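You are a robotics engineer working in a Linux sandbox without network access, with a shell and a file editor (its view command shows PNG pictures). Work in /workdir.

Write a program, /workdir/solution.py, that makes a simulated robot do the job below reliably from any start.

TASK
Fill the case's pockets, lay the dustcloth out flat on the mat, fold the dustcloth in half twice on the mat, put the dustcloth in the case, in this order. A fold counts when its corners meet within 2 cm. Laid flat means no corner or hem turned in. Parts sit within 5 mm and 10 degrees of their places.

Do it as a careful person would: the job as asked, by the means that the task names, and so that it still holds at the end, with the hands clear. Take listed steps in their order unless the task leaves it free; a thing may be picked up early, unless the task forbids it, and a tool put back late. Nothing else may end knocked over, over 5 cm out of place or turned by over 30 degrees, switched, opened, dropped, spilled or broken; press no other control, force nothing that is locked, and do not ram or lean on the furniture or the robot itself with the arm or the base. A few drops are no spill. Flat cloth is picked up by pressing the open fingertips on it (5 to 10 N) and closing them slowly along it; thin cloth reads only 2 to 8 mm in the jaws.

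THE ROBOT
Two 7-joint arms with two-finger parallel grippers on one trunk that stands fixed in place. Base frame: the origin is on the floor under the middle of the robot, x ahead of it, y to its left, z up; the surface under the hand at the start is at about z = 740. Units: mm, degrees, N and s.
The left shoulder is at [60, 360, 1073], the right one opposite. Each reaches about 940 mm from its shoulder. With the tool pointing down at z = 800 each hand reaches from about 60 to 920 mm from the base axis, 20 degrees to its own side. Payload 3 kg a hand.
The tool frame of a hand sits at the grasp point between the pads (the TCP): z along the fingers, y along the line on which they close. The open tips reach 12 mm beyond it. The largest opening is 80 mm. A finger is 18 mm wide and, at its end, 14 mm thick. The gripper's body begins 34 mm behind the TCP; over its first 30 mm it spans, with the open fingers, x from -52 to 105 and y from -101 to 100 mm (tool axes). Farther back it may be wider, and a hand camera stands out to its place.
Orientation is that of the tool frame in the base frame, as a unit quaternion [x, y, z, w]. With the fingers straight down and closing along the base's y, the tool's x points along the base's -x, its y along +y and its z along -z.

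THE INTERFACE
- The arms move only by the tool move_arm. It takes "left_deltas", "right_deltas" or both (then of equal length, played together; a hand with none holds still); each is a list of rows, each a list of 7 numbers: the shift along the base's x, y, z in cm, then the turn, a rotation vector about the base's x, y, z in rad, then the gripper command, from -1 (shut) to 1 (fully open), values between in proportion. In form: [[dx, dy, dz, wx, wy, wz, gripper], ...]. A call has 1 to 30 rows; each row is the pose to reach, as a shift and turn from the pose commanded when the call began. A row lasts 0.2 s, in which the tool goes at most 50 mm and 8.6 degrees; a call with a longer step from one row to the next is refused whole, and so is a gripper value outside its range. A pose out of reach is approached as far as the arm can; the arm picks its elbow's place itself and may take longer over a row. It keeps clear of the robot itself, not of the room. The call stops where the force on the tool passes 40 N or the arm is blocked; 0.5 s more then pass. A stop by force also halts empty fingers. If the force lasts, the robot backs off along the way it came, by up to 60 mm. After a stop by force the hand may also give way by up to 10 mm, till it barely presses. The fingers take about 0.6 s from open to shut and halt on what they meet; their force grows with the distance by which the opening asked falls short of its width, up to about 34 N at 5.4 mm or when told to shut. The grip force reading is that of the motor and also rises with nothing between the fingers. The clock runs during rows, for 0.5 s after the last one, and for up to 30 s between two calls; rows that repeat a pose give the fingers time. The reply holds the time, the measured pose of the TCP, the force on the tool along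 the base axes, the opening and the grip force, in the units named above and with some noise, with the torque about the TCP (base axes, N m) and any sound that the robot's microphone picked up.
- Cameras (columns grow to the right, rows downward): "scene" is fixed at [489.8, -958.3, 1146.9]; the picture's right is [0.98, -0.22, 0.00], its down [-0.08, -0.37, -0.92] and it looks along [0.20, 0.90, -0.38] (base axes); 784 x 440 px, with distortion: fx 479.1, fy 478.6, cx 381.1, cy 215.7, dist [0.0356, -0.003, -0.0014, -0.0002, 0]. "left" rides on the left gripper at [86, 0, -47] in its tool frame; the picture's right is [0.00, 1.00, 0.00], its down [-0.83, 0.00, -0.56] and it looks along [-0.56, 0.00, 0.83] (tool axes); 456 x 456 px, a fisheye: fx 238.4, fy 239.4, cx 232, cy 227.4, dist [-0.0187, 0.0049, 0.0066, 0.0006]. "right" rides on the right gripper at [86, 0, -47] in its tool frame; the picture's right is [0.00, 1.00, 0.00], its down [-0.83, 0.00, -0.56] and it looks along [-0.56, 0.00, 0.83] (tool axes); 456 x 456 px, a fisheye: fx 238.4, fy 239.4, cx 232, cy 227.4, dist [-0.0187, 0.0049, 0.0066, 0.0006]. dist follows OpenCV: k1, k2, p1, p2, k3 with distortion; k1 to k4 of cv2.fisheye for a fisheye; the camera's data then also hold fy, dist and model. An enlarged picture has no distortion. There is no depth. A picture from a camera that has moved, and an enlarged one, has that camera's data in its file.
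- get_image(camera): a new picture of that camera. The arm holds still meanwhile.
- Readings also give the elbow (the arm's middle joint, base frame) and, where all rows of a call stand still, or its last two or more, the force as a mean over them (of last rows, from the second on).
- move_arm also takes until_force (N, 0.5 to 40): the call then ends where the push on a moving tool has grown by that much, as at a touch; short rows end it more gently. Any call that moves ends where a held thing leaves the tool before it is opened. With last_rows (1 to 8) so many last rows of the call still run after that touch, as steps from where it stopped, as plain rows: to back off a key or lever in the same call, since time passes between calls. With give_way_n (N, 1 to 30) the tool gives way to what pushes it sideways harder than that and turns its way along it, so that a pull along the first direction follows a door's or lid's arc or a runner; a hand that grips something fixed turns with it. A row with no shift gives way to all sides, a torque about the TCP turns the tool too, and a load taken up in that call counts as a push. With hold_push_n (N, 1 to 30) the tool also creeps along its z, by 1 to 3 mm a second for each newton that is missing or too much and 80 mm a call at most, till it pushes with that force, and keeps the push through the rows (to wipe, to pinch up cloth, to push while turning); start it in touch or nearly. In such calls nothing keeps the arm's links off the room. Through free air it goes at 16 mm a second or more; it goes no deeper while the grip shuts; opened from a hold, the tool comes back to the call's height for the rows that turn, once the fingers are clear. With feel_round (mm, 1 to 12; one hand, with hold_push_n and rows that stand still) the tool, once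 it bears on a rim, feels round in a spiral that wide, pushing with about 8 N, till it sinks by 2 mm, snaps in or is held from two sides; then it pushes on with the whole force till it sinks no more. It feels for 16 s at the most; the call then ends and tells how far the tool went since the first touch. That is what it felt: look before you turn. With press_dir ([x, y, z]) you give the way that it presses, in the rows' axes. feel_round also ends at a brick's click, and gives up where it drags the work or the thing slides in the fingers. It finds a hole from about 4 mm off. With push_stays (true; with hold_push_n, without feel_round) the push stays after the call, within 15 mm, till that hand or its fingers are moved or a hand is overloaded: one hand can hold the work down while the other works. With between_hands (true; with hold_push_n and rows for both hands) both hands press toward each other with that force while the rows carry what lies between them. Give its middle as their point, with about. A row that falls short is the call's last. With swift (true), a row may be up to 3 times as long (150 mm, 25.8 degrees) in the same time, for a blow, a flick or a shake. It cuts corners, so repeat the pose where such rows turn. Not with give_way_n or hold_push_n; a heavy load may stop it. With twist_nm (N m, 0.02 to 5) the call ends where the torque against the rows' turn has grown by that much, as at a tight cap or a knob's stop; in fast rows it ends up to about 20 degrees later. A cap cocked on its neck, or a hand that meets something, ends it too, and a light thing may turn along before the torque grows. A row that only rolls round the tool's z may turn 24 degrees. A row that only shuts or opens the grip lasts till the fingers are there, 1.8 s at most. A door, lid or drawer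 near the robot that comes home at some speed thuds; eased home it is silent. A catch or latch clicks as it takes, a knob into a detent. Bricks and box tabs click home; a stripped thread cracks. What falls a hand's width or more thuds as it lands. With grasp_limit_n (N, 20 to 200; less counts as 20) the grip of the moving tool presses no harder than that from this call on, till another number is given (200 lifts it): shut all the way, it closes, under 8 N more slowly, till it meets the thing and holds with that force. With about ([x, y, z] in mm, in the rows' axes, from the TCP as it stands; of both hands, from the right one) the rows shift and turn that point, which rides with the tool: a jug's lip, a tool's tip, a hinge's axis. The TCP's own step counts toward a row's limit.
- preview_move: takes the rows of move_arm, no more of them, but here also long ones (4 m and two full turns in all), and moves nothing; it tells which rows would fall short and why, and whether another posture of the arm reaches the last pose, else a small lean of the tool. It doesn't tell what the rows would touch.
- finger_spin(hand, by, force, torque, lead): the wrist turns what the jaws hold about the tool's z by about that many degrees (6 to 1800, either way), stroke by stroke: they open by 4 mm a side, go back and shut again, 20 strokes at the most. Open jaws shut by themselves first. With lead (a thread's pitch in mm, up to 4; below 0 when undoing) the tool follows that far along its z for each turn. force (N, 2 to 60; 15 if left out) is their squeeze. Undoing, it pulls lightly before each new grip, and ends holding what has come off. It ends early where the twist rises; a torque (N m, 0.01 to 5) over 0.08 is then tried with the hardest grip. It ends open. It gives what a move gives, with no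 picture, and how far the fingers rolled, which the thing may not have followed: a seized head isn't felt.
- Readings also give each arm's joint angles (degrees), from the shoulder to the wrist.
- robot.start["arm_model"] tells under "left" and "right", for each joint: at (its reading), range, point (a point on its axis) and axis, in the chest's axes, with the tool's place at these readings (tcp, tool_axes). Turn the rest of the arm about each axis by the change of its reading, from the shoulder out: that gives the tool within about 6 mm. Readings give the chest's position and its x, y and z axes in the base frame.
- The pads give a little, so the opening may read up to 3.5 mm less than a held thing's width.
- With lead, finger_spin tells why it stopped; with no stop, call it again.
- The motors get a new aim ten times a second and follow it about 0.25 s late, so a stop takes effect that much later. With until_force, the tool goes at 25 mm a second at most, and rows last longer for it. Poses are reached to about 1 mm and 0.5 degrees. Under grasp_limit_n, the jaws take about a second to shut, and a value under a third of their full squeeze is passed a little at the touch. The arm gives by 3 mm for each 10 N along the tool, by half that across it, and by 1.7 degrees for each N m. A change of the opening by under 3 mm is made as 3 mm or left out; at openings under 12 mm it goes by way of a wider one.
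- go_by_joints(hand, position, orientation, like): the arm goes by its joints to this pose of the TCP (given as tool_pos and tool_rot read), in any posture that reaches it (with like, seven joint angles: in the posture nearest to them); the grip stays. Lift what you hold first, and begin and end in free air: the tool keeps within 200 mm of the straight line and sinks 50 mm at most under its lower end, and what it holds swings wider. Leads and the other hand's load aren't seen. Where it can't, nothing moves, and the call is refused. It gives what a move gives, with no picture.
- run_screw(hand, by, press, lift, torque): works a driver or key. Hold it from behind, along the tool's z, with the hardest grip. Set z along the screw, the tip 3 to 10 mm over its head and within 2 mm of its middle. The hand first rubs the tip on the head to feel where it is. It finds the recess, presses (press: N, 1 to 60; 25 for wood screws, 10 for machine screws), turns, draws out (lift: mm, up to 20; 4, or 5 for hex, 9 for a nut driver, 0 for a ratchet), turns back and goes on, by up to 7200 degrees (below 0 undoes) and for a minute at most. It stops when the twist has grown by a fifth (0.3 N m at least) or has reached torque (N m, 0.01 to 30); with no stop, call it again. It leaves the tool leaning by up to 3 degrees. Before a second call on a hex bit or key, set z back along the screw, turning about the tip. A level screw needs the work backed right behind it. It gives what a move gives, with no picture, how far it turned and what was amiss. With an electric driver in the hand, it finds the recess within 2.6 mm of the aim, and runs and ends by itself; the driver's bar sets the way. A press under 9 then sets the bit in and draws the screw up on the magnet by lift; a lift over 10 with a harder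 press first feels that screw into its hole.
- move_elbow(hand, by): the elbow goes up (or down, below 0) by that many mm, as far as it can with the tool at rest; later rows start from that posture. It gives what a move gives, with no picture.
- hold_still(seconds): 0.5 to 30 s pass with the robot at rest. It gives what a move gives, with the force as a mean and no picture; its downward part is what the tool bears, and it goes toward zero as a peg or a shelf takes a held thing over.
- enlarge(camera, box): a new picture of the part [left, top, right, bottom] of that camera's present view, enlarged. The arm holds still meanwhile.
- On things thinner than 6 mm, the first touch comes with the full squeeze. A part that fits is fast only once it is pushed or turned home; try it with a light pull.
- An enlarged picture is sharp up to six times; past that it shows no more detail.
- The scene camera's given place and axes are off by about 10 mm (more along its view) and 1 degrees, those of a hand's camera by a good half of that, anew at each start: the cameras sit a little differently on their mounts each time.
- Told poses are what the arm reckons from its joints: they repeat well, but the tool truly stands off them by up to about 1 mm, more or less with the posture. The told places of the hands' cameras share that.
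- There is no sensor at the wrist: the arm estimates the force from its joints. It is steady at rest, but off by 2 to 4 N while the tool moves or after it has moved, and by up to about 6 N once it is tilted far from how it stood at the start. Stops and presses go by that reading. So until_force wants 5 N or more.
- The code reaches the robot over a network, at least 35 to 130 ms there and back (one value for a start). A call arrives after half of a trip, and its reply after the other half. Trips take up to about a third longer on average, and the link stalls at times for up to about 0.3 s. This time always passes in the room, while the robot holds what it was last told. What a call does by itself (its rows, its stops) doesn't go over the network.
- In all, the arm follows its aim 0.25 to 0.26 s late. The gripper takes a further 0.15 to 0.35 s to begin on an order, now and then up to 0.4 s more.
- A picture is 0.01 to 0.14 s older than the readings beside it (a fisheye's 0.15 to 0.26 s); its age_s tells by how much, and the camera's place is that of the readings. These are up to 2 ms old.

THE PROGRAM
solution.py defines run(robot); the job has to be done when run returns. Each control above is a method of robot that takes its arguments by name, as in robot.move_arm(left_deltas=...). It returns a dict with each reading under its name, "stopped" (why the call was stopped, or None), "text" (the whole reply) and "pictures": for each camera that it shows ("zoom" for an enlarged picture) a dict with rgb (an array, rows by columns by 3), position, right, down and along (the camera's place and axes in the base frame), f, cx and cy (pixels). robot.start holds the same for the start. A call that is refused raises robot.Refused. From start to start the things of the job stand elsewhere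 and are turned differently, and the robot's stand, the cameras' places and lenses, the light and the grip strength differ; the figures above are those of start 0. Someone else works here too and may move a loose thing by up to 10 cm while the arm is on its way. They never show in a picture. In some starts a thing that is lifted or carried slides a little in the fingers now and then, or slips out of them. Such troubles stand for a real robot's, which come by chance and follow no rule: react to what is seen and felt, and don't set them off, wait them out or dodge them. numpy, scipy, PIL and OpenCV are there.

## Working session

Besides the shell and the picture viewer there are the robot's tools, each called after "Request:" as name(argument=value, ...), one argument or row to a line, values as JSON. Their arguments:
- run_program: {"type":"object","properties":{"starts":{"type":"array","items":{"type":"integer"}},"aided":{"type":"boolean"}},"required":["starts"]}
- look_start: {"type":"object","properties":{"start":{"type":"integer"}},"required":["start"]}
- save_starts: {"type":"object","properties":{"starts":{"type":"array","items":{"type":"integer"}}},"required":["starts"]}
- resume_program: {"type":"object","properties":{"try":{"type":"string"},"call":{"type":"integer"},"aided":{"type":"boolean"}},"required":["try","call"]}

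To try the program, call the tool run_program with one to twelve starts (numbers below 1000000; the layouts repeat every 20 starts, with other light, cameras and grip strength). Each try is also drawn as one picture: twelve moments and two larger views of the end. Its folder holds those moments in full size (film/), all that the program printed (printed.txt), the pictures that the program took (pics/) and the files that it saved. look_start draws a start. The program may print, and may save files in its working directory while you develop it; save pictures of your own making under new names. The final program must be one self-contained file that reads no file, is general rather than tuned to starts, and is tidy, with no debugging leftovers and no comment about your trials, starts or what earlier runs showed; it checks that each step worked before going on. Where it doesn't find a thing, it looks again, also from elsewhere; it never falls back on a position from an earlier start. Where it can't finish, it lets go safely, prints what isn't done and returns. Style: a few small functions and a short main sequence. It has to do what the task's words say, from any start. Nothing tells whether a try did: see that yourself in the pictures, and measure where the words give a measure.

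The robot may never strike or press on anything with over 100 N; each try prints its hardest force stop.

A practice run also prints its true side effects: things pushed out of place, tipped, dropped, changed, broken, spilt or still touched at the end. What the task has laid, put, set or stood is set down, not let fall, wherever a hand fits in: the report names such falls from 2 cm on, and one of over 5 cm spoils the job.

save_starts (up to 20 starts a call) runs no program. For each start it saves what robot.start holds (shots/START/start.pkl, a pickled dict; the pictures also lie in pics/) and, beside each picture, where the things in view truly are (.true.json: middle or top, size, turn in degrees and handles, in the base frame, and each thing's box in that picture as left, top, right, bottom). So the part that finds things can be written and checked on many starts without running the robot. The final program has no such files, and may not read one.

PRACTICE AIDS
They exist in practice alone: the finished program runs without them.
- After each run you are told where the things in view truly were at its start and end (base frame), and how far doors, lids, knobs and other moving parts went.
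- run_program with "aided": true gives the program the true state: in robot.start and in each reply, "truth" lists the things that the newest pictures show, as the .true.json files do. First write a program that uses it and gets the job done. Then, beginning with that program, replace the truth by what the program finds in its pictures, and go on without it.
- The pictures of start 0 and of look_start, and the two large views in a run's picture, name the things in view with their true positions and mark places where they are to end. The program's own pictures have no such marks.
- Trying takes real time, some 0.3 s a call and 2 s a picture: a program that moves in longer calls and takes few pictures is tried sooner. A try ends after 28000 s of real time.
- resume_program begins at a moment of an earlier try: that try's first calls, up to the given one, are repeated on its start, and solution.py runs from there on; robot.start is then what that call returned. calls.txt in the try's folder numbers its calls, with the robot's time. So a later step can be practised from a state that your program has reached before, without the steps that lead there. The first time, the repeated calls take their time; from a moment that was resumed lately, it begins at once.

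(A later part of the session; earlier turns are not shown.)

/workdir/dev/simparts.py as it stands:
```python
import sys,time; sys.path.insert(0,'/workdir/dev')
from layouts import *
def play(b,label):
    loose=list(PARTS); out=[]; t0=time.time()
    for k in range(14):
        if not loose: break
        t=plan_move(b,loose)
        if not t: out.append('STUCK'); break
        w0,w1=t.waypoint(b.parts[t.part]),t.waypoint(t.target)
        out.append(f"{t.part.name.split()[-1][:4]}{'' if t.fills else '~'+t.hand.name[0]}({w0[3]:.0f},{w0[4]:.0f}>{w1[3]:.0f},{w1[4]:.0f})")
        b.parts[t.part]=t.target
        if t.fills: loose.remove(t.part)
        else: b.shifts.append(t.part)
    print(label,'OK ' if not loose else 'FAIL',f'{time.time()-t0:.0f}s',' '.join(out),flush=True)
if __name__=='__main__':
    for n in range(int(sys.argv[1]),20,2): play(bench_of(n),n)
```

```bash
cd /workdir && for f in runs/11[013]_start*/log.txt runs/123_*/log.txt; do sed '/CHECKPOINT cpb/,$d' $f | grep -E "mishap|felt" | sed "s|^|$f |" | cut -c6-140; done | head -30; (timeout 280 python3 dev/mc_drop.py 0 30 > /tmp/s0.txt 2>&1 & timeout 280 python3 dev/mc_drop.py 30 60 > /tmp/s1.txt 2>&1; wait); cut -c1-170 /tmp/s0.txt /tmp/s1.txt
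```

```text
110_start0/log.txt [64 t77.2] mishap stopped in row 6 (right hand): the held thing left the tool; the commanded pose is now the measure
110_start2/log.txt [133 t197.3] felt [ 6.   0.7 -1.6] 10.2
110_start5/log.txt [130 t168.2] mishap stopped in row 6 (right hand): the held thing left the tool; the commanded pose is now the measu
110_start5/log.txt [153 t208.0] felt [ 0.  -3.5 -0.1] 9.2
111_start11/log.txt [77 t116.4] mishap the grease pot is not in the hand
111_start11/log.txt [97 t151.6] felt [ 0.7  0.2 -0.9] 9.2
111_start6/log.txt [76 t111.8] mishap stopped in row 7 (right hand): the held thing left the tool; the commanded pose is now the measur
111_start6/log.txt [142 t211.6] mishap a pose was out of reach
111_start7/log.txt [103 t158.0] mishap the bit box is not in the hand
111_start7/log.txt [157 t240.5] mishap stopped in row 10 (right hand): the held thing left the tool; the commanded pose is now the meas
113_start1/log.txt [140 t210.6] mishap stopped in row 5 (right hand): the held thing left the tool; the commanded pose is now the measu
113_start12/log.txt [183 t310.1] mishap the tape roll is not in the hand
113_start2/log.txt [65 t96.4] mishap stopped in row 1 (right hand): the held thing left the tool; the commanded pose is now the measure
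113_start2/log.txt [152 t261.2] mishap stopped in row 4 (right hand): the held thing left the tool; the commanded pose is now the measu
113_start2/log.txt [195 t348.8] mishap a pose was out of reach
113_start2/log.txt [223 t416.6] mishap a pose was out of reach
113_start2/log.txt [301 t572.6] mishap stopped in row 11 (right hand): the held thing left the tool; the commanded pose is now the meas
113_start3/log.txt [78 t122.5] mishap the grease pot is not in the hand
113_start3/log.txt [111 t178.3] mishap stopped in row 5 (right hand): the held thing left the tool; the commanded pose is now the measu
113_start3/log.txt [131 t213.0] felt [ 1.2 -2.2 -0.1] 9.3
113_start5/log.txt [108 t174.4] felt [-4.4  2.1 -2.9] 11.5
123_start11/log.txt [106 t171.1] felt [-0.7  0.6  0. ] 9.3
123_start11/log.txt [116 t188.1] mishap the tape roll is not where it seemed
123_start11/log.txt [123 t198.0] mishap the tape roll is not where it seemed
123_start11/log.txt [143 t229.6] felt [ 0.1  0.6 -0.3] 7.1
123_start13/log.txt [108 t188.6] felt [ 1.7  6.5 -3.1] 10.2
123_start13/log.txt [162 t297.2] mishap the fingers met something at the bit box
123_start13/log.txt [194 t363.8] felt [-4.2 -4.5 -2.9] 12.5
123_start13/log.txt [256 t458.0] mishap stopped in row 4 (right hand): the held thing left the tool; the commanded pose is now the meas
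123_start13/log.txt [332 t603.4] felt [-2.9 -5.9 -2.8] 12.0
0 OK   thread lock bottle [ 806. -357.  786.] -174.0 13s pot box bott~r roll stic~l stic scre~r scre bott~r bott~r bott
1 OK   grease pot [773. -71. 742.] 162.0 12s box stic roll scre pot~r pot
2 OK   wax stick [ 708. -345.  744.] up 2s stic roll scre
3 OK   short screwdriver [ 662. -371.  744.] 108.0 1s scre~r scre
4 OK   bit box [ 661. -215.  742.] up 2s roll scre box stic
5 OK   tape roll [ 849. -131.  742.] up 1s roll scre~r scre
6 OK   thread lock bottle [ 780. -326.  786.] -45.0 12s pot box stic scre bott~r bott roll
7 OK   grease pot [ 718. -103.  742.] 116.0 3s box stic pot roll scre
8 OK   wax stick [725. -55. 742.] 104.0 2s stic roll scre
9 OK   short screwdriver [ 842. -169.  742.] 150.0 0s scre~r scre
10 FAIL bit box [ 889. -383.  786.] up 11s roll stic~l scre~r scre stic~r stic~r stic~r stic~r stic~r stic~r stic~r stic~r
11 OK   tape roll [ 647. -408.  744.] up 2s roll scre
12 OK   thread lock bottle [705. -72. 742.] -115.0 5s pot box stic roll bott~l bott scre
13 OK   grease pot [660. -72. 742.] -179.0 3s box stic pot roll scre
14 OK   wax stick [ 807. -240.  742.] 78.0 4s roll scre stic~r stic
15 OK   short screwdriver [ 820. -127.  742.] -56.0 0s scre~r scre
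16 OK   bit box [ 787. -289.  786.] up 4s roll scre box~r box stic
17 OK   tape roll [ 736. -380.  744.] up 1s roll scre
18 OK   thread lock bottle [ 744. -169.  742.] -150.0 10s pot box stic roll scre bott~r bott~r bott
19 OK   grease pot [749. -81. 742.] -158.0 12s box stic roll pot~r pot scre
20 FAIL wax stick [ 746. -440.  744.] 175.0 10s roll scre~r scre STUCK
21 OK   short screwdriver [ 663. -205.  742.] 173.0 1s scre~r scre
22 FAIL bit box [ 735. -386.  744.] up 19s roll scre stic~r stic~r stic~r stic~r stic~r stic~r stic~r stic~r stic~r stic~r
23 OK   tape roll [ 820. -201.  742.] up 1s roll scre
24 OK   thread lock bottle [ 787. -231.  742.] up 2s bott pot box stic roll scre
25 OK   grease pot [ 682. -470.  744.] -48.0 8s box roll pot~r pot stic~l stic scre~r scre
26 FAIL wax stick [ 851. -240.  742.] -119.0 5s roll scre STUCK
27 OK   short screwdriver [724. -79. 742.] 104.0 1s scre~r scre
28 OK   bit box [861. -98. 742.] up 1s box stic roll scre
29 OK   tape roll [ 709. -416.  744.] up 0s roll scre
30 OK   thread lock bottle [ 844. -106.  742.] -141.0 14s pot box roll bott~r stic~l stic scre~r scre bott~r bott~r bott
31 FAIL grease pot [ 875. -442.  786.] -10.0 7s box stic roll scre STUCK
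32 OK   wax stick [819. -62. 742.] up 2s stic roll scre
33 FAIL short screwdriver [ 755. -231.  742.] 147.0 2s STUCK
34 OK   bit box [ 641. -104.  742.] up 2s box stic roll scre
35 OK   tape roll [758. -89. 742.] up 1s roll scre~r scre
36 OK   thread lock bottle [ 687. -303.  744.] up 2s bott pot box stic roll scre
37 OK   grease pot [ 823. -192.  742.] 73.0 11s roll scre stic~r pot~r pot box~r box stic
38 OK   wax stick [ 882. -453.  786.] up 3s roll stic~r stic scre
39 OK   short screwdriver [ 770. -243.  742.] -131.0 0s scre~r scre
40 OK   bit box [ 830. -179.  742.] up 2s box roll stic~l stic scre~r scre
41 OK   tape roll [ 888. -147.  742.] up 0s roll scre
42 OK   thread lock bottle [ 841. -286.  786.] up 14s box stic scre bott~r bott pot roll
43 OK   grease pot [ 810. -452.  786.] 122.0 8s roll scre pot~r pot box~r box stic
44 OK   wax stick [ 672. -362.  744.] 169.0 7s roll scre stic~r stic
45 OK   short screwdriver [ 847. -220.  742.] -33.0 0s scre
46 FAIL bit box [ 875. -438.  786.] up 14s roll scre stic~r stic~r stic~r stic~r stic~r stic~r stic~r stic~r stic~r stic~r
47 OK   tape roll [ 833. -153.  742.] up 1s roll scre
48 OK   thread lock bottle [ 741. -220.  742.] 70.0 8s pot box stic roll scre bott~r bott~r bott
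49 OK   grease pot [ 734. -221.  742.] 45.0 6s box stic roll scre pot~r pot
50 OK   wax stick [ 845. -120.  742.] 170.0 7s roll stic~l scre~r scre stic~l stic
51 OK   short screwdriver [ 698. -140.  742.] -102.0 1s scre~r scre
52 OK   bit box [ 800. -229.  742.] up 2s box stic roll scre
53 OK   tape roll [ 853. -180.  742.] up 0s roll scre
54 FAIL thread lock bottle [ 698. -252.  742.] 28.0 9s pot box stic roll scre STUCK
55 FAIL grease pot [ 856. -104.  742.] -97.0 12s box roll stic~l stic scre~r scre STUCK
56 OK   wax stick [ 781. -371.  786.] -51.0 3s roll scre stic~r stic
57 OK   short screwdriver [ 752. -165.  742.] -75.0 0s scre
58 OK   bit box [ 720. -100.  742.] up 2s box stic roll scre
59 OK   tape roll [ 793. -123.  742.] up 1s roll scre
```

```bash
cd /workdir; wc -l dev/src/*.py; cat dev/src/10_core.py
```

```text
  416 dev/src/10_core.py
  202 dev/src/20_things.py
  141 dev/src/30_bench.py
  304 dev/src/40_parts.py
  142 dev/src/45_hold.py
  140 dev/src/50_sight.py
  204 dev/src/60_flat.py
  177 dev/src/70_fold.py
   26 dev/src/80_main.py
 1752 total
"""Fill the kit case's pockets, spread the dustcloth, fold it twice and stow it in the case.

Lengths are in mm and angles in degrees, in the robot's base frame. A hand's attitude is (facing, lean, roll):
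the compass direction of its camera side, how far the fingers lean that way, and their sideways lean.
"""
from contextlib import suppress
from dataclasses import dataclass
from functools import cached_property
from itertools import combinations, permutations, product

import cv2
import numpy as np
from scipy.ndimage import maximum_filter1d
from scipy.optimize import least_squares
from scipy.spatial.transform import Rotation

UP = np.array([0.0, 0.0, 1.0])
LENS = np.array([86.0, 0.0, -47.0])
CAMERA_AXES = np.array([[0, 1, 0], [-0.8275, 0, -0.5615], [-0.5615, 0, 0.8275]])
GAZE = np.array([-0.37, 0.0, 0.93])
FULL_OPENING = 80.0
NO_LOAD = np.zeros((0, 3))


class Trouble(Exception):
    """A step has failed in a way that the program cannot mend."""


class Mishap(Exception):
    """Something has slipped or was not where it seemed, so that the step has to be taken up anew."""


class Slip(Mishap):
    """A held thing has left the fingers."""


# ---------------------------------------------------------------- geometry

def vec(*parts):
    return np.hstack(parts).astype(float)


def norm(v):
    return np.linalg.norm(v, axis=-1)


def unit(v):
    return v / np.maximum(norm(v), 1e-9)[..., None]


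def heading(angle):
    return np.stack([np.cos(np.radians(angle)), np.sin(np.radians(angle)), np.zeros_like(angle)], -1)


def bearing(v):
    return np.degrees(np.arctan2(v[..., 1], v[..., 0]))


def wrap(angle, period=360):
    return (angle + period / 2) % period - period / 2


def turn(yaw, pitch=0.0, roll=0.0):
    return Rotation.from_euler("ZYX", [yaw, pitch, roll], degrees=True)


def tool_turn(attitude):
    return Rotation.from_euler("ZXY", [attitude[0], attitude[2], -attitude[1]], degrees=True) * turn(0, 0, 180)


def attitude_of(rot):
    facing, roll, pitch = (rot * turn(0, 0, 180)).as_euler("ZXY", degrees=True)
    return vec(facing, -pitch, roll)


def tipped(attitude, angle, way):
    """The attitude with the fingers swung by an angle toward a compass direction."""
    return attitude_of(Rotation.from_rotvec(np.radians(angle) * heading(way - 90.0)) * tool_turn(attitude))


def raised(waypoint, height):
    return waypoint + vec(0, 0, height, 0, 0, 0, 0)


def lattice(xs, ys, zs):
    return np.stack(np.meshgrid(xs, ys, zs, indexing="ij"), -1).reshape(-1, 3).astype(float)


def disc(radius):
    return cv2.getStructuringElement(cv2.MORPH_ELLIPSE, (2 * radius + 1, 2 * radius + 1))


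def filled_hull(shape, px):
    hull = cv2.convexHull(np.round(np.clip(px, -1e4, 1e4) * 16).astype(np.int32))
    return cv2.fillConvexPoly(np.zeros(shape[:2], np.uint8), hull, 1, shift=4) > 0


def grown(mask, radius):
    """The mask widened by so many pixels, or narrowed if below zero."""
    return (cv2.dilate if radius > 0 else cv2.erode)(mask.astype(np.uint8), disc(abs(int(radius)))) > 0


def block(x, y, z):
    """The corners of a box of this size that stands on the origin."""
    return lattice([-x / 2, x / 2], [-y / 2, y / 2], [0, z])


def rings(*levels, sides=36):
    """Points on circles about the z axis, each given as (radius, height)."""
    return np.vstack([radius * heading(np.arange(sides) * 360 / sides) + z * UP for radius, z in levels])


@dataclass
class Pose:
    at: np.ndarray
    rot: Rotation

    def __call__(self, points):
        return np.asarray(points) @ self.rot.as_matrix().T + self.at

    def __mul__(self, other):
        return Pose(self(other.at), self.rot * other.rot)

    def inverse(self):
        return Pose(-self.rot.inv().apply(self.at), self.rot.inv())

    @property
    def yaw(self):
        return bearing(self.rot.apply([1, 0, 0]))


class Plan:
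    """A level raster about a point, for pictures and heights as seen from straight above."""

    def __init__(self, centre, half_x, half_y, cell):
        self.origin, self.cell = vec(centre[0] + half_x, centre[1] + half_y, centre[2]), cell
        self.shape = int(2 * half_x / cell), int(2 * half_y / cell)

    def world(self, px):
        px = np.asarray(px, float)
        return self.origin - self.cell * np.stack([px[..., 1], px[..., 0], 0 * px[..., 0]], -1)

    def pixels(self, points):
        return (self.origin - np.asarray(points))[..., 1::-1] / self.cell

    @cached_property
    def points(self):
        return self.world(np.dstack(np.indices(self.shape)[::-1]))

    def read(self, raster, points):
        px = np.clip(np.round(self.pixels(points)).astype(int), 0, np.array(self.shape[::-1]) - 1)
        return raster[px[..., 1], px[..., 0]]

    def footprint(self, points):
        return filled_hull(self.shape, self.pixels(points))


# ---------------------------------------------------------------- cameras

class View:
    """A picture with its camera; mount is the camera's true offset (shift, rotation vector) from its told place."""

    def __init__(self, picture, mount, grey=(1, 1, 1)):
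        self.rgb, self.grey = np.ascontiguousarray(picture["rgb"]), np.float32(grey)
        self.focal = vec(picture["f"], picture.get("fy", picture["f"]))
        self.centre = vec(picture["cx"], picture["cy"])
        self.dist = np.array(picture["dist"], float) if picture.get("model") == "fisheye" else None
        axes = np.array([picture["right"], picture["down"], picture["along"]], float).T
        self.told = Pose(vec(picture["position"]), Rotation.from_matrix(axes))
        self.remount(mount)

    def remount(self, mount):
        pose = self.told * Pose(mount[:3], Rotation.from_rotvec(mount[3:]))
        self.at, self.axes = pose.at, pose.rot.as_matrix()

    def pixels(self, points):
        seen = (np.asarray(points, float) - self.at) @ self.axes
        across, depth = seen[..., :2], seen[..., 2]
        if self.dist is None:
            return across / np.maximum(depth, 1e-3)[..., None] * self.focal + self.centre
        angle = np.minimum(np.arctan2(norm(across), depth), 1.4)
        radius = angle * np.polyval(vec(self.dist[::-1], 1), angle ** 2)
        return unit(across) * radius[..., None] * self.focal + self.centre

    def own_rays(self, px):
        flat = ((np.asarray(px, float) - self.centre) / self.focal).reshape(-1, 1, 2)
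        if self.dist is not None:
            flat = cv2.fisheye.undistortPoints(flat, np.eye(3), self.dist)
        return unit(np.c_[flat.reshape(-1, 2), np.ones(len(flat))])

    def rays(self, px):
        return self.own_rays(px) @ self.axes.T

    def on_level(self, px, z):
        rays = self.rays(px)
        return self.at + rays * ((z - self.at[2]) / np.minimum(rays[:, 2:], -1e-3))

    def cast(self, points, z):
        """Where the points seem to lie on a level."""
        return self.at + (points - self.at) * ((z - self.at[2]) / np.minimum(points[:, 2:] - self.at[2], -30))

    def sample(self, points, image=None):
        px = self.pixels(points).astype(np.float32)
        return cv2.remap(self.rgb if image is None else image, px[..., 0], px[..., 1], cv2.INTER_LINEAR)

    def colours(self, plan=None, blur=0.8):
        """White-balanced hue, saturation and brightness (the median being 1) of the picture or of its plan."""
        rgb = cv2.GaussianBlur(self.rgb / self.grey, (0, 0), blur)
        hue, saturation, value = cv2.split(cv2.cvtColor(self.sample(plan.points, rgb) if plan else rgb, cv2.COLOR_RGB2HSV))
        return hue, saturation, value / np.median(value[value > 0])

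    def clear(self, points):
        """Which points are in the picture and not behind the camera's own hand, if that is open."""
        ray = unit((np.asarray(points, float) - self.at) @ self.axes)
        px = self.pixels(points)
        down = np.degrees(np.arctan2(ray[..., 1], ray[..., 2]))
        inside = np.all((px > 2) & (px < vec(self.rgb.shape[1::-1]) - 3), -1)
        return inside & (ray[..., 2] > 0.57) & ((down < 9) | ((down < 31) & (np.abs(ray[..., 0]) < 0.23)))


def fit_mount(views, plan):
    """The camera offset that makes rays to the same features meet best, or None if too few features match."""
    sift, found = cv2.SIFT_create(contrastThreshold=0.015, enable_precise_upscale=True), []
    for view in views:
        grey = cv2.cvtColor(view.sample(plan.points), cv2.COLOR_RGB2GRAY)
        keys, codes = sift.detectAndCompute(grey, cv2.erode(view.clear(plan.points).astype(np.uint8), disc(4)))
        if len(keys) > 1:
            places = plan.world([key.pt for key in keys])
            found.append((view, view.own_rays(view.pixels(places)), places, codes))
    pairs = []
    for i, (one, rays, places, codes) in enumerate(found):
        for other, other_rays, other_places, other_codes in found[:i]:
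            same = [(a.queryIdx, a.trainIdx) for a, b in cv2.BFMatcher().knnMatch(codes, other_codes, k=2)
                    if a.distance < 0.75 * b.distance and norm(places[a.queryIdx] - other_places[a.trainIdx]) < 60]
            if same:
                pairs.append((one, rays[np.array(same)[:, 0]], other, other_rays[np.array(same)[:, 1]]))

    def gaps(mount):
        for view in views:
            view.remount(mount)
        normals = [np.cross(a @ one.axes.T, b @ other.axes.T) for one, a, other, b in pairs]
        return vec(*[n @ (pair[0].at - pair[2].at) / np.maximum(norm(n), 0.02) for n, pair in zip(normals, pairs)],
                   mount / [20, 20, 20, 0.04, 0.04, 0.04])

    mount = np.zeros(6)
    for scale in (3, 1, 0.4):
        mount = least_squares(gaps, mount, loss="cauchy", f_scale=scale, x_scale=[1, 1, 1, .005, .005, .005]).x
    return mount if np.sum(np.abs(gaps(mount)) < 1) > 60 else None


# ---------------------------------------------------------------- arms

class Hand:
    """One arm with its gripper and camera. A waypoint is (x, y, z, facing, lean, roll, opening)."""

    def __init__(self, rig, name, side):
        self.rig, self.name, self.side = rig, name, side
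        self.shoulder = vec(rig.readings["chest position"]) + [60, 360 * side, 0]
        self.opening, self.mount, self.grey = FULL_OPENING, np.zeros(6), np.ones(3)

    def reading(self, what):
        return np.array(self.rig.readings[f"{self.name}_{what}"], float)

    @property
    def pose(self):
        return Pose(self.reading("tool_pos"), Rotation.from_quat(self.reading("tool_rot")))

    @property
    def here(self):
        return self.waypoint(self.pose.at, attitude_of(self.pose.rot))

    def wrist_middle(self, at):
        """The facing at which the last joint is in the middle of its range."""
        return bearing(vec(at) - self.shoulder) + 135 * self.side

    def waypoint(self, at, attitude, opening=None):
        middle = self.wrist_middle(at)
        return vec(at, middle + wrap(attitude[0] - middle), attitude[1:], self.opening if opening is None else opening)

    def overreach(self, at, attitude):
        """By how much the wrist would be farther from the shoulder than a nearly straight arm allows."""
        along = tool_turn(attitude).apply(UP)
        flange = at - 207 * along - self.shoulder
        return np.hypot(flange @ along, norm(np.cross(flange, along)) - 88) - 700

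    def wrist_bend(self, at, attitude):
        """By how much the fingers would point below the forearm's line, with the elbow up. Near zero the wrist may flip over."""
        along = tool_turn(attitude).apply(UP)
        flange = at - 207 * along - self.shoulder
        lean = np.arctan2(along[:2] @ unit(flange[:2]), -along[2])
        out, up = norm(flange[:2]) - 88 * np.cos(lean), flange[2] - 88 * np.sin(lean)
        span = np.hypot(out, up)
        return 78 - np.degrees(lean - np.arctan2(up, out) + np.arccos(min((span ** 2 + 393 ** 2 - 327 ** 2) / (2 * 393 * span), 1)))

    def reaches(self, at, attitude, slack=0, may_flip=True):
        """Only the right wrist may come near to flipping: a flip swings the elbow out, and the left one has the wall there."""
        least_bend = -25 if may_flip and self.side < 0 else -2
        return (self.overreach(at, attitude) < slack and self.wrist_bend(at, attitude) > least_bend
                and abs(wrap(attitude[0] - self.wrist_middle(at))) < 155)

    def drawn_in(self, waypoint):
        """The waypoint, brought level toward the shoulder if it lies beyond the arm's length."""
        for _ in range(3):
            excess = max(self.overreach(waypoint[:3], waypoint[3:6]) - 18, 0)
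            waypoint = vec(waypoint[:2] - excess * unit(waypoint[:2] - self.shoulder[:2]), waypoint[2:])
        return waypoint

    def is_at(self, waypoint):
        askew = (tool_turn(waypoint[3:6]) * self.pose.rot.inv()).magnitude()
        return norm(self.pose.at - waypoint[:3]) < 8 and np.degrees(askew) < 3

    def toward(self, at=None, attitude=None, opening=None):
        here = self.here
        return self.waypoint(here[:3] if at is None else at, here[3:6] if attitude is None else attitude, opening)

    def go(self, at=None, attitude=None, opening=None, **options):
        return self.rig.move({self: [self.toward(at, attitude, opening)]}, **options)

    def untwist(self):
        """Lifts the hand and turns its flipped wrist back into the usual posture."""
        with suppress(Mishap):
            self.go(vec(self.pose.at[:2], max(self.pose.at[2], 950)))
        goal = vec(620, 200 * self.side, 1050)
        way = bearing(goal - self.shoulder)
        self.rig.attempt("go_by_joints", hand=self.name, position=goal.tolist(), like=[way, 10, 0, 115, 0, 55, -45 + 60 * self.side],
                         orientation=tool_turn((way + 75 * self.side, 0, 0)).as_quat().tolist())

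    def mend_posture(self):
        """Undoes a flip of the wrist, and brings the elbow back up if it has wandered toward the wall or the joints' limits."""
        twist, bend = self.reading("joint angles")[4:6]
        if abs(twist) > 110 and bend < 10:
            say("untwist", self.name, self.pose.at, self.reading("joint angles"))
            self.untwist()
            say("untwist", self.name, self.pose.at, self.reading("joint angles"))
        sideways = unit(np.cross(UP, self.pose(-207 * UP) - self.shoulder))
        if abs((self.reading("elbow") - self.shoulder) @ sideways) > 60:
            self.rig.attempt("move_elbow", hand=self.name, by=200)
            say("elbow", self.name, (self.reading("elbow") - self.shoulder) @ sideways, self.reading("joint angles"))

    def gazing(self, target, distance, attitude):
        """The waypoint from which the camera sees the target well clear of the fingers."""
        return self.waypoint(target - tool_turn(attitude).apply(LENS + distance * GAZE), attitude)

    def look(self, around=None):
        """A picture from the hand at rest: the whole view, or the part that holds the given points, enlarged."""
        if not self.rig.rested:
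            self.rig.rest(0.5)
        if around is None:
            picture = self.rig.robot.get_image(camera=self.name)["pictures"][self.name]
        else:
            lens = self.rig.robot.start["pictures"][self.name]
            axes = self.pose.rot * Rotation.from_matrix(CAMERA_AXES.T)
            px = View({**lens, "position": self.pose(LENS), **dict(zip(("right", "down", "along"), axes.as_matrix().T))},
                      self.mount).pixels(around)
            side = min(lens["rgb"].shape[:2])
            half = np.clip(np.ptp(px, axis=0).max() / 2, 40, side / 2)
            middle = np.clip((px.min(0) + px.max(0)) / 2, half, side - half)
            box = [int(edge) for edge in vec(middle - half, middle + half)]
            picture = self.rig.robot.enlarge(camera=self.name, box=box)["pictures"]["zoom"]
        return View(picture, self.mount, self.grey)


class Rig:
    """The robot with its latest readings."""

    def __init__(self, robot):
        self.robot, self.readings, self.rested = robot, robot.start, False
        self.left, self.right = Hand(self, "left", 1), Hand(self, "right", -1)
        self.hands = self.left, self.right

    def other(self, hand):
        return self.left if hand is self.right else self.right

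    def rest(self, seconds):
        self.readings, self.rested = self.robot.hold_still(seconds=seconds), True

    def attempt(self, control, **arguments):
        """Makes a move that the robot is free to refuse."""
        with suppress(self.robot.Refused):
            self.readings, self.rested = getattr(self.robot, control)(**arguments), False

    def play(self, rows, **options):
        """Runs the hands through their waypoints, one a row; tells whether they got through without the touch asked for."""
        deltas = {}
        for hand, points in rows.items():
            pose = hand.pose
            deltas[hand.name + "_deltas"] = [
                vec((p[:3] - pose.at) / 10, (tool_turn(p[3:6]) * pose.rot.inv()).as_rotvec(),
                    np.clip(2 * p[6] / FULL_OPENING - 1, -1, 1)).tolist() for p in points]
            hand.opening = points[-1][6]
        try:
            self.readings, self.rested = self.robot.move_arm(**deltas, **options), False
        except self.robot.Refused as refusal:
            raise Mishap(refusal) from refusal
        stop = self.readings["stopped"]
        if stop and "left the tool" in stop:
            raise Slip(stop)
        if stop and ("its limit" in stop or not options.keys() & {"until_force", "feel_round"}):
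            raise Mishap(stop)
        return not stop

    def move(self, paths, speed=40.0, spin=6.5, **options):
        """Moves the hands together along paths with equally many waypoints, at speed mm and spin degrees a row."""
        corners = np.array([[hand.here, *path] for hand, path in paths.items()]).swapaxes(0, 1)
        rows = []
        for start, end in zip(corners, corners[1:]):
            way = end - start
            swing = np.hypot(np.abs(way[:, 3]) + np.abs(way[:, 5]), way[:, 4])
            count = int(np.ceil(max(norm(way[:, :3]).max() / speed, swing.max() / spin, 1)))
            rows += [[hand.drawn_in(w) for hand, w in zip(paths, start + way * k / count)] for k in range(1, count + 1)]
        for chunk in np.array_split(np.array(rows), -(-len(rows) // 30)):
            if not self.play(dict(zip(paths, chunk.swapaxes(0, 1))), **options):
                return False
            if "hold_push_n" not in options and not all(hand.is_at(w) for hand, w in zip(paths, chunk[-1])):
                raise Mishap("a pose was out of reach")
        return True
```

```bash
cd /workdir; cat dev/src/20_things.py dev/src/30_bench.py
```

```text
# ---------------------------------------------------------------- the things and how they look

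TABLE_Z = 740.0
MAT_SIZE, MAT_THICKNESS = (360, 420), 2.0
CASE_SIZE, POCKET_DEPTH = (350, 250, 46), 14.0
BAY_MIDDLE, BAY_SIZE = vec(-74, 0, 4), (192, 240)


def tinted(middle, spread, least_saturation):
    """A test for a hue; a strictness above 1 asks for more saturation."""
    return lambda hue, saturation, value, strictness=1: (
        (np.abs(wrap(hue - middle)) < spread) & (saturation > least_saturation * strictness))


def white(hue, saturation, value, strictness=1):
    return (saturation < 0.22) & (value > 0.5 + 0.8 * strictness)


table_green = tinted(130, 45, 0.11)
case_blue = tinted(212, 25, 0.2)
pocket_yellow = tinted(44, 24, 0.3)
STRICTNESS = 1, 1.35, 1.8


@dataclass(eq=False)
class Part:
    """A part as it stands in its pocket, from the middle of its foot: shape has the colour, rest has not."""
    name: str
    colour: object
    shape: np.ndarray
    grip_height: float
    pocket_at: tuple
    pocket: np.ndarray
    rest: np.ndarray = None

    @property
    def body(self):
        return self.shape if self.rest is None else np.vstack([self.shape, self.rest])

    @property
    def is_round(self):
        return len(self.pocket) > 8


BOTTLE = Part("thread lock bottle", tinted(0, 13, 0.3), rings((13, 0), (13, 48)), 46,
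              (143, 12), rings((14.5, 0)), rings((6, 58), (2, 80)))
POT = Part("grease pot", white, rings((23, 32), (23, 41), (22, 42)), 33, (137, 85), rings((24.5, 0)), rings((21.5, 0)))
DRIVER = Part("short screwdriver", tinted(133, 25, 0.27),
              turn(30).apply(rings((11, 35), (16.5, 43), (16.5, 82), (11, 90), sides=6)), 76,
              (140.5, -70), rings((4, 0)), rings((1, 0), (2.7, 5)))
WAX = Part("wax stick", tinted(21, 11, 0.35), rings((10.5, 0), (10.5, 61), (9.5, 62)), 50, (62, 6), rings((12, 0)))
BOX = Part("bit box", tinted(49, 16, 0.28), np.vstack([block(34, 67, 26), block(31, 70, 26), block(31, 67, 28)]), 25,
           (62, -71.5), block(37, 73, 0))
TAPE = Part("tape roll", tinted(220, 18, 0.24), rings((27, 0), (27, 25)), 23, (62, 78.5), rings((28.5, 0)))
PARTS = BOTTLE, POT, BOX, WAX, TAPE, DRIVER
COMPASS = heading(np.arange(0, 360, 10))


def blobs(mask, least=20):
    outlines, _ = cv2.findContours(cv2.morphologyEx(mask.astype(np.uint8), cv2.MORPH_OPEN, disc(1)),
                                   cv2.RETR_EXTERNAL, cv2.CHAIN_APPROX_NONE)
    return [outline[:, 0] for outline in outlines if cv2.contourArea(outline) > least]


def reach_gaps(view, points, outline, level):
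    """By how much the points' silhouette reaches beyond an outline on that level, in each compass direction."""
    return (view.cast(points, level) @ COMPASS.T).max(0) - (outline @ COMPASS.T).max(0)


def fit_silhouette(view, shape, guess, outline_px):
    """Slides and turns a shape about the vertical till its silhouette fits an outline. Gives its pose and the misfit."""
    middle = guess(shape.mean(0))
    outline = view.on_level(outline_px, middle[2])
    start = (outline.min(0) + outline.max(0)) / 2

    def moved(x):
        return Pose(start + vec(x[:2], 0), turn(x[2])) * Pose(guess.at - middle, guess.rot)

    def gaps(x):
        return reach_gaps(view, moved(x)(shape), outline, middle[2]) + x[3]

    fit = np.zeros(4)
    for scale in (3, 0.6):
        fit = least_squares(lambda x: vec(gaps(x), x[2] / 60, 3 * x[3]), fit, loss="cauchy", f_scale=scale,
                            x_scale=[1, 1, 3, 1], max_nfev=25).x
    return moved(fit), np.abs(gaps(fit)).mean() + abs(fit[3]) / 3


def stances(part, z, long_way, seated):
    """The poses in which a part may rest on a level, given the bearing of its silhouette's long side."""
    rots = [turn(long_way + 90)] if seated or part is not DRIVER else []
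    if not seated:
        rots += [turn(long_way + way, 90) for way in {POT: (0, 90, 180, 270), BOX: (), TAPE: ()}.get(part, (0,))]
    return [Pose((z - rot.apply(part.body)[:, 2].min()) * UP, rot) for rot in rots]


def is_upright(pose):
    return pose.rot.apply(UP)[2] > 0.7


def tip_first(view, part, pose):
    """The pose of a lying part, turned end for end if its bright tip shows at the other end."""
    middle, tip = part.shape.mean(0), part.rest.mean(0)
    other = pose * Pose(2 * middle, turn(0, 0, 180))
    line = np.linspace(0.75 * tip + 0.25 * middle, tip, 12)[None]
    return max(pose, other, key=lambda p: view.sample(p(line)).min(-1).mean())


def is_lettered(view, outline):
    inside = view.rgb[..., 0][grown(filled_hull(view.rgb.shape, outline), -len(outline) / 50)]
    return len(inside) > 0 and np.percentile(inside, 4) < 0.65 * np.median(inside)


def find_part(view, part, floor, near=None, seated=False):
    """The pose of the part that best fits a blob of its colour, or None. floor gives the level under a point."""
    colours, fits = view.colours(), []
    for strictness in STRICTNESS:
        for outline in blobs(part.colour(*colours, strictness)):
            z = floor(view.on_level(outline, TABLE_Z + CASE_SIZE[2] + 10).mean(0))
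            middle, sides, angle = cv2.minAreaRect(np.float32(view.on_level(outline, z + 20)[:, :2]))
            may_be_pocket = part is BOX and z > TABLE_Z + 10 and not is_lettered(view, outline)
            if 15 < min(sides) and max(sides) < 130 and (near is None or norm(near[:2] - middle) < 40) and not may_be_pocket:
                for stance in stances(part, z, angle + 90 * (sides[1] > sides[0]), seated):
                    shape = part.body if part is POT and not is_upright(stance) else part.shape
                    pose, misfit = fit_silhouette(view, shape, stance, outline)
                    fits.append((misfit + 0.5 * (not is_upright(pose) and part is not DRIVER), pose))
    misfit, pose = min(fits, key=lambda fit: fit[0], default=(np.inf, None))
    say("find", part.name, len(fits), misfit, pose and pose.at, pose and pose.yaw, pose and is_upright(pose))
    if misfit > 2.2:
        return None
    return tip_first(view, part, pose) if part in (BOTTLE, DRIVER) and not is_upright(pose) else pose


def find_pocket(view, part, expected):
    """The pose of the part's empty pocket, if the view shows it near the expected one."""
    hue, saturation, value = view.colours()
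    yellow_rim = Pose(expected.at - (part is POT) * POCKET_DEPTH * UP, expected.rot)
    fits = [fit_silhouette(view, part.pocket, yellow_rim, outline) for strictness in STRICTNESS
            for outline in blobs(pocket_yellow(hue, saturation, value, strictness) | (part is DRIVER) & (value < 0.5))
            if norm(view.on_level(outline, expected.at[2]).mean(0) - expected.at) < 20]
    pose, misfit = min(fits, key=lambda fit: fit[1], default=(None, np.inf))
    say("pocket", part.name, len(fits), misfit, pose and pose.at, pose and pose.yaw, "expected", expected.at)
    if misfit > 1.2:
        return None
    return Pose(vec(pose.at[:2], expected.at[2]), expected.rot if part.is_round else pose.rot)


def match_pattern(plan, evidence, pattern, yaws):
    """The pose on a plan that best lays a pattern over the evidence, both being lists of signed images, and its score."""
    best = -np.inf, None
    for yaw in yaws:
        patch = Plan(vec(0, 0, 0), 300, 300, plan.cell)
        score = sum(cv2.filter2D(np.float32(image), -1, np.float32(kernel / np.abs(kernel).sum()), borderType=cv2.BORDER_CONSTANT)
                    for image, kernel in zip(evidence, pattern(patch, turn(yaw))))
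        _, top, _, px = cv2.minMaxLoc(score)
        best = max(best, (top / len(evidence), Pose(plan.world(px), turn(yaw))), key=lambda item: item[0])
    return best[::-1]


def signed(view, plan, colour):
    """+1 where the plan has the colour, -1 where it has not, 0 where it isn't seen."""
    return (2.0 * colour(*view.colours(plan)) - 1) * view.clear(plan.points)


def with_rim(mask, width):
    return grown(mask, -1) * 1.0 - (grown(mask, width) & ~grown(mask, 1))


def find_mat(view):
    def pattern(patch, rot):
        inside = patch.footprint(rot.apply(block(*MAT_SIZE, 0)))
        return [-with_rim(inside, 6) * ~grown(inside, -10)]

    plan = Plan(vec(760, 0, TABLE_Z + MAT_THICKNESS), 420, 700, 3)
    pose, score = match_pattern(plan, [signed(view, plan, table_green)], pattern, np.arange(-20, 21, 2))
    return pose if score > 0.45 else None


def find_case(view):
    """The case's pose, with the origin in the middle of its underside."""
    def pattern(patch, rot):
        pockets = np.any([patch.footprint(rot.apply(part.pocket + vec(part.pocket_at, 0))) for part in PARTS], 0)
        outside = patch.footprint(rot.apply(block(*CASE_SIZE)))
        bay = patch.footprint(rot.apply(block(*BAY_SIZE, 0) + BAY_MIDDLE))
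        return with_rim(pockets, 4), with_rim(bay, 8) * ~grown(bay, -10), -with_rim(outside, 5) * ~grown(outside, -6)

    plan = Plan(vec(760, -100, TABLE_Z + CASE_SIZE[2]), 420, 700, 2.5)
    evidence = [signed(view, plan, colour) for colour in (pocket_yellow, case_blue, table_green)]
    pose, score = match_pattern(plan, evidence, pattern, np.arange(-40, 41, 4))
    pose, score = match_pattern(plan, evidence, pattern, pose.yaw + np.arange(-3, 4))
    return Pose(pose.at - CASE_SIZE[2] * UP, pose.rot) if score > 0.35 else None


def find_table_end(view, start, way):
    """How far the green table top goes on from a point in a compass direction, or None."""
    steps = np.arange(0, 400, 0.5)
    band = start + steps[:, None, None] * heading(way) + np.arange(-150, 150, 4)[:, None] * heading(way + 90)
    rgb = view.sample(band) / view.grey
    green = np.median(rgb[..., 1] - rgb[..., 0], 1)
    level = np.maximum.accumulate(green)
    beyond = steps[(green < level / 2) & (level > 0.08)]
    return beyond[0] if len(beyond) else None
# ---------------------------------------------------------------- the bench

def hand_points(opening):
    """Points on the outside of a hand, in its tool frame."""
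    fingers = [lattice([-9, 0, 9], [side * (opening / 2 + out)], [z])
               for side in (1, -1) for out, z in ((0, 12), (7, 12), (14, 12), (14, -8), (21, -20), (28, -30))]
    across = np.linspace(-100, 100, 26)
    return np.vstack([*fingers, lattice([-22, -11, 0, 11, 22], across, [-34]), lattice([-32, 32], across, [-60, -80, -100]),
                      lattice([-52, -40], [-16, 0, 16], [-35, -55, -78]), lattice([70, 88, 105], [-15, 0, 15], [-34, -50]),
                      rings((45, -110), (45, -150), (50, -200)), rings((45, -110), sides=12) - [45, 45, 0]])


def hull_at(waypoint):
    return Pose(waypoint[:3], tool_turn(waypoint[3:6]))(hand_points(waypoint[6]))


class Bench:
    """Where things were last seen."""

    plan = Plan(vec(780, 0, TABLE_Z), 390, 780, 3)

    def __init__(self, rig):
        self.rig, self.mat, self.case, self.parts = rig, None, None, {}
        self.edge_x, self.wall_y, self.cloth, self.shifts = None, None, None, []

    @property
    def lane(self):
        """The y along which the cloth is spread: on the mat, but a little away from the case."""
        return self.mat.at[1] + 20

    @property
    def foam_z(self):
        return self.case.at[2] + CASE_SIZE[2]

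    def place_case(self, case):
        """Notes the case's new pose; the parts that stand in it have gone along."""
        for part, pose in self.parts.items():
            if self.floor(pose.at) > self.mat.at[2]:
                self.parts[part] = case * self.case.inverse() * pose
        self.case = case

    def pocket(self, part):
        return self.case * Pose(vec(part.pocket_at, CASE_SIZE[2]), turn(0))

    def floor(self, point):
        """The level of the mat, the bay's floor or the foam under a point."""
        x, y, _ = self.case.inverse()(point)
        if abs(x) > CASE_SIZE[0] / 2 or abs(y) > CASE_SIZE[1] / 2:
            return self.mat.at[2]
        return self.foam_z if x > BAY_MIDDLE[0] + BAY_SIZE[0] / 2 else self.case(BAY_MIDDLE)[2]

    def heights(self, margin, without=None):
        """The lowest level at which a hand keeps a margin from everything, over the whole plan."""
        heights = np.full(self.plan.shape, self.mat.at[2] + 1)
        leaflet = self.mat.at[2] + 1.3 * (self.plan.points[..., 0] - self.mat.at[0] - MAT_SIZE[0] / 2 - 15)
        case, bay = (self.plan.footprint(self.case(box)) for box in (block(*CASE_SIZE), block(*BAY_SIZE, 0) + BAY_MIDDLE))
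        tops = [(case, self.case(BAY_MIDDLE)[2] + 1), (case & ~bay, self.foam_z + 1.5), (self.plan.points[..., 1] > self.wall_y, 1500)]
        for part, pose in self.parts.items():
            if part is not without:
                tops.append((self.plan.footprint(pose(part.body)), pose(part.body)[:, 2].max() + margin * 0.7))
        for footprint, top in tops:
            heights = np.maximum(heights, top * grown(footprint, margin / self.plan.cell))
        return np.maximum(heights, leaflet)

    def overlap(self, heights, points):
        """By how much the points would have to rise to be clear of the heights."""
        return (self.plan.read(heights, points) - points[:, 2]).max()

    def travel(self, hand, goal, load=NO_LOAD, without=None):
        """Takes a hand and its load to a waypoint, or as far down to it as is clear, and no higher than need be."""
        hand.mend_posture()
        heights, points = self.heights(15, without), np.vstack([hand_points(max(hand.reading("width"), goal[6])), load])
        way = np.linspace(hand.here, goal, 25)
        floors = np.array([w[2] + 10 + self.overlap(heights, Pose(w[:3], tool_turn(w[3:6]))(points)) for w in way])
        arch = np.minimum(np.maximum.accumulate(floors), np.maximum.accumulate(floors[::-1])[::-1])
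        way[:, 2] = np.maximum(np.linspace(*np.maximum(way[:, 2], floors)[[0, -1]], 25), maximum_filter1d(arch, 9))
        way[1:, 6] = goal[6]
        self.rig.move({hand: [*way[::4], vec(goal[:2], max(goal[2], floors[-1]), goal[3:])]})


def parking(hand):
    return hand.waypoint(vec(450, 330 * hand.side, 1080), (180, 0, 0), FULL_OPENING)


def first_look(bench):
    """Finds the mat and the case, and from the mat's grey the colour cast of each camera."""
    rig = bench.rig
    rig.move({hand: [hand.toward(vec(hand.pose.at[:2], max(hand.pose.at[2], 1000)), opening=FULL_OPENING)] for hand in rig.hands})
    for x, shift, z in ((600, 0, 1100), (620, -120, 1150), (620, 120, 1150), (540, 0, 1200)):
        rig.move({hand: [hand.waypoint(vec(x, 230 * hand.side + shift, z), (180, 0, 0))] for hand in rig.hands})
        views = {hand: hand.look() for hand in rig.hands}
        bench.mat = find_mat(views[rig.right]) or find_mat(views[rig.left])
        if bench.mat:
            spots = bench.mat(lattice(range(-150, 150, 5), range(-180, 180, 5), [0]))
            for hand, view in views.items():
                hand.grey = view.grey = np.median(view.sample(spots[None])[0][view.clear(spots)], 0).astype(np.float32)
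            bench.case = find_case(views[rig.right])
            if bench.case:
                return
    raise Trouble("the mat and the case were not found")


def calibrate(bench):
    """Measures how the hand cameras sit, from views of the bench at several places and attitudes."""
    rig, middle = bench.rig, bench.mat.at + 20 * UP
    views = {hand: [] for hand in rig.hands}
    for distance in (250, 290):
        for x, y, facing, lean in ((20, -110, 180, 0), (20, 110, 180, 0), (-90, 0, 180, 10), (0, 0, 90, -12),
                                   (-90, 0, 80, 30), (30, 100, 28, 5), (30, -110, 10, 5), (70, 0, 10, 38)):
            rig.move({hand: [hand.gazing(middle + [x, y + 290 * hand.side, 0], distance, (facing * hand.side, lean, 0))]
                      for hand in rig.hands})
            for hand in rig.hands:
                views[hand].append(hand.look())
        mounts = [fit_mount(views[hand], Plan(middle + [80, 290 * hand.side, 0], 340, 400, 1.0)) for hand in rig.hands]
        say("mounts", *[m if m is None else vec(m[:3], np.degrees(m[3:]) * 10) for m in mounts])
        if all(mount is not None for mount in mounts):
            rig.left.mount, rig.right.mount = mounts
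            return views
    raise Trouble("the hand cameras could not be calibrated")


def survey(bench, hand, target, distance=350):
    bench.travel(hand, hand.gazing(target, distance, (10 * hand.side, 12, 0)))
    return hand.look()


def measure_table(bench):
    """Finds the table's front edge and its end at the wall, and the mat's place more exactly."""
    rig = bench.rig
    for shift in (0, -40, 40):
        rig.move({hand: [hand.gazing(vec(670, bench.mat.at[1] + y + shift, TABLE_Z), 380, (0, 20, 0))]
                  for hand, y in ((rig.left, 340), (rig.right, -10))})
        right_view, left_view = rig.right.look(), rig.left.look()
        bench.mat = find_mat(right_view) or bench.mat
        front, side = (vec(bench.mat(spot)[:2], TABLE_Z) for spot in ([-170, 0, 0], [-40, 200, 0]))
        to_edge, to_wall = find_table_end(right_view, front, 180), find_table_end(left_view, side + [0, 250, 0], 90)
        say("table", bench.mat.at, to_edge and front[0] - to_edge, to_wall and side[1] + 250 + to_wall)
        if to_edge and to_wall:
            bench.edge_x, bench.wall_y = front[0] - to_edge, side[1] + 250 + to_wall
            return
    raise Trouble("the table's edges were not found")
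```

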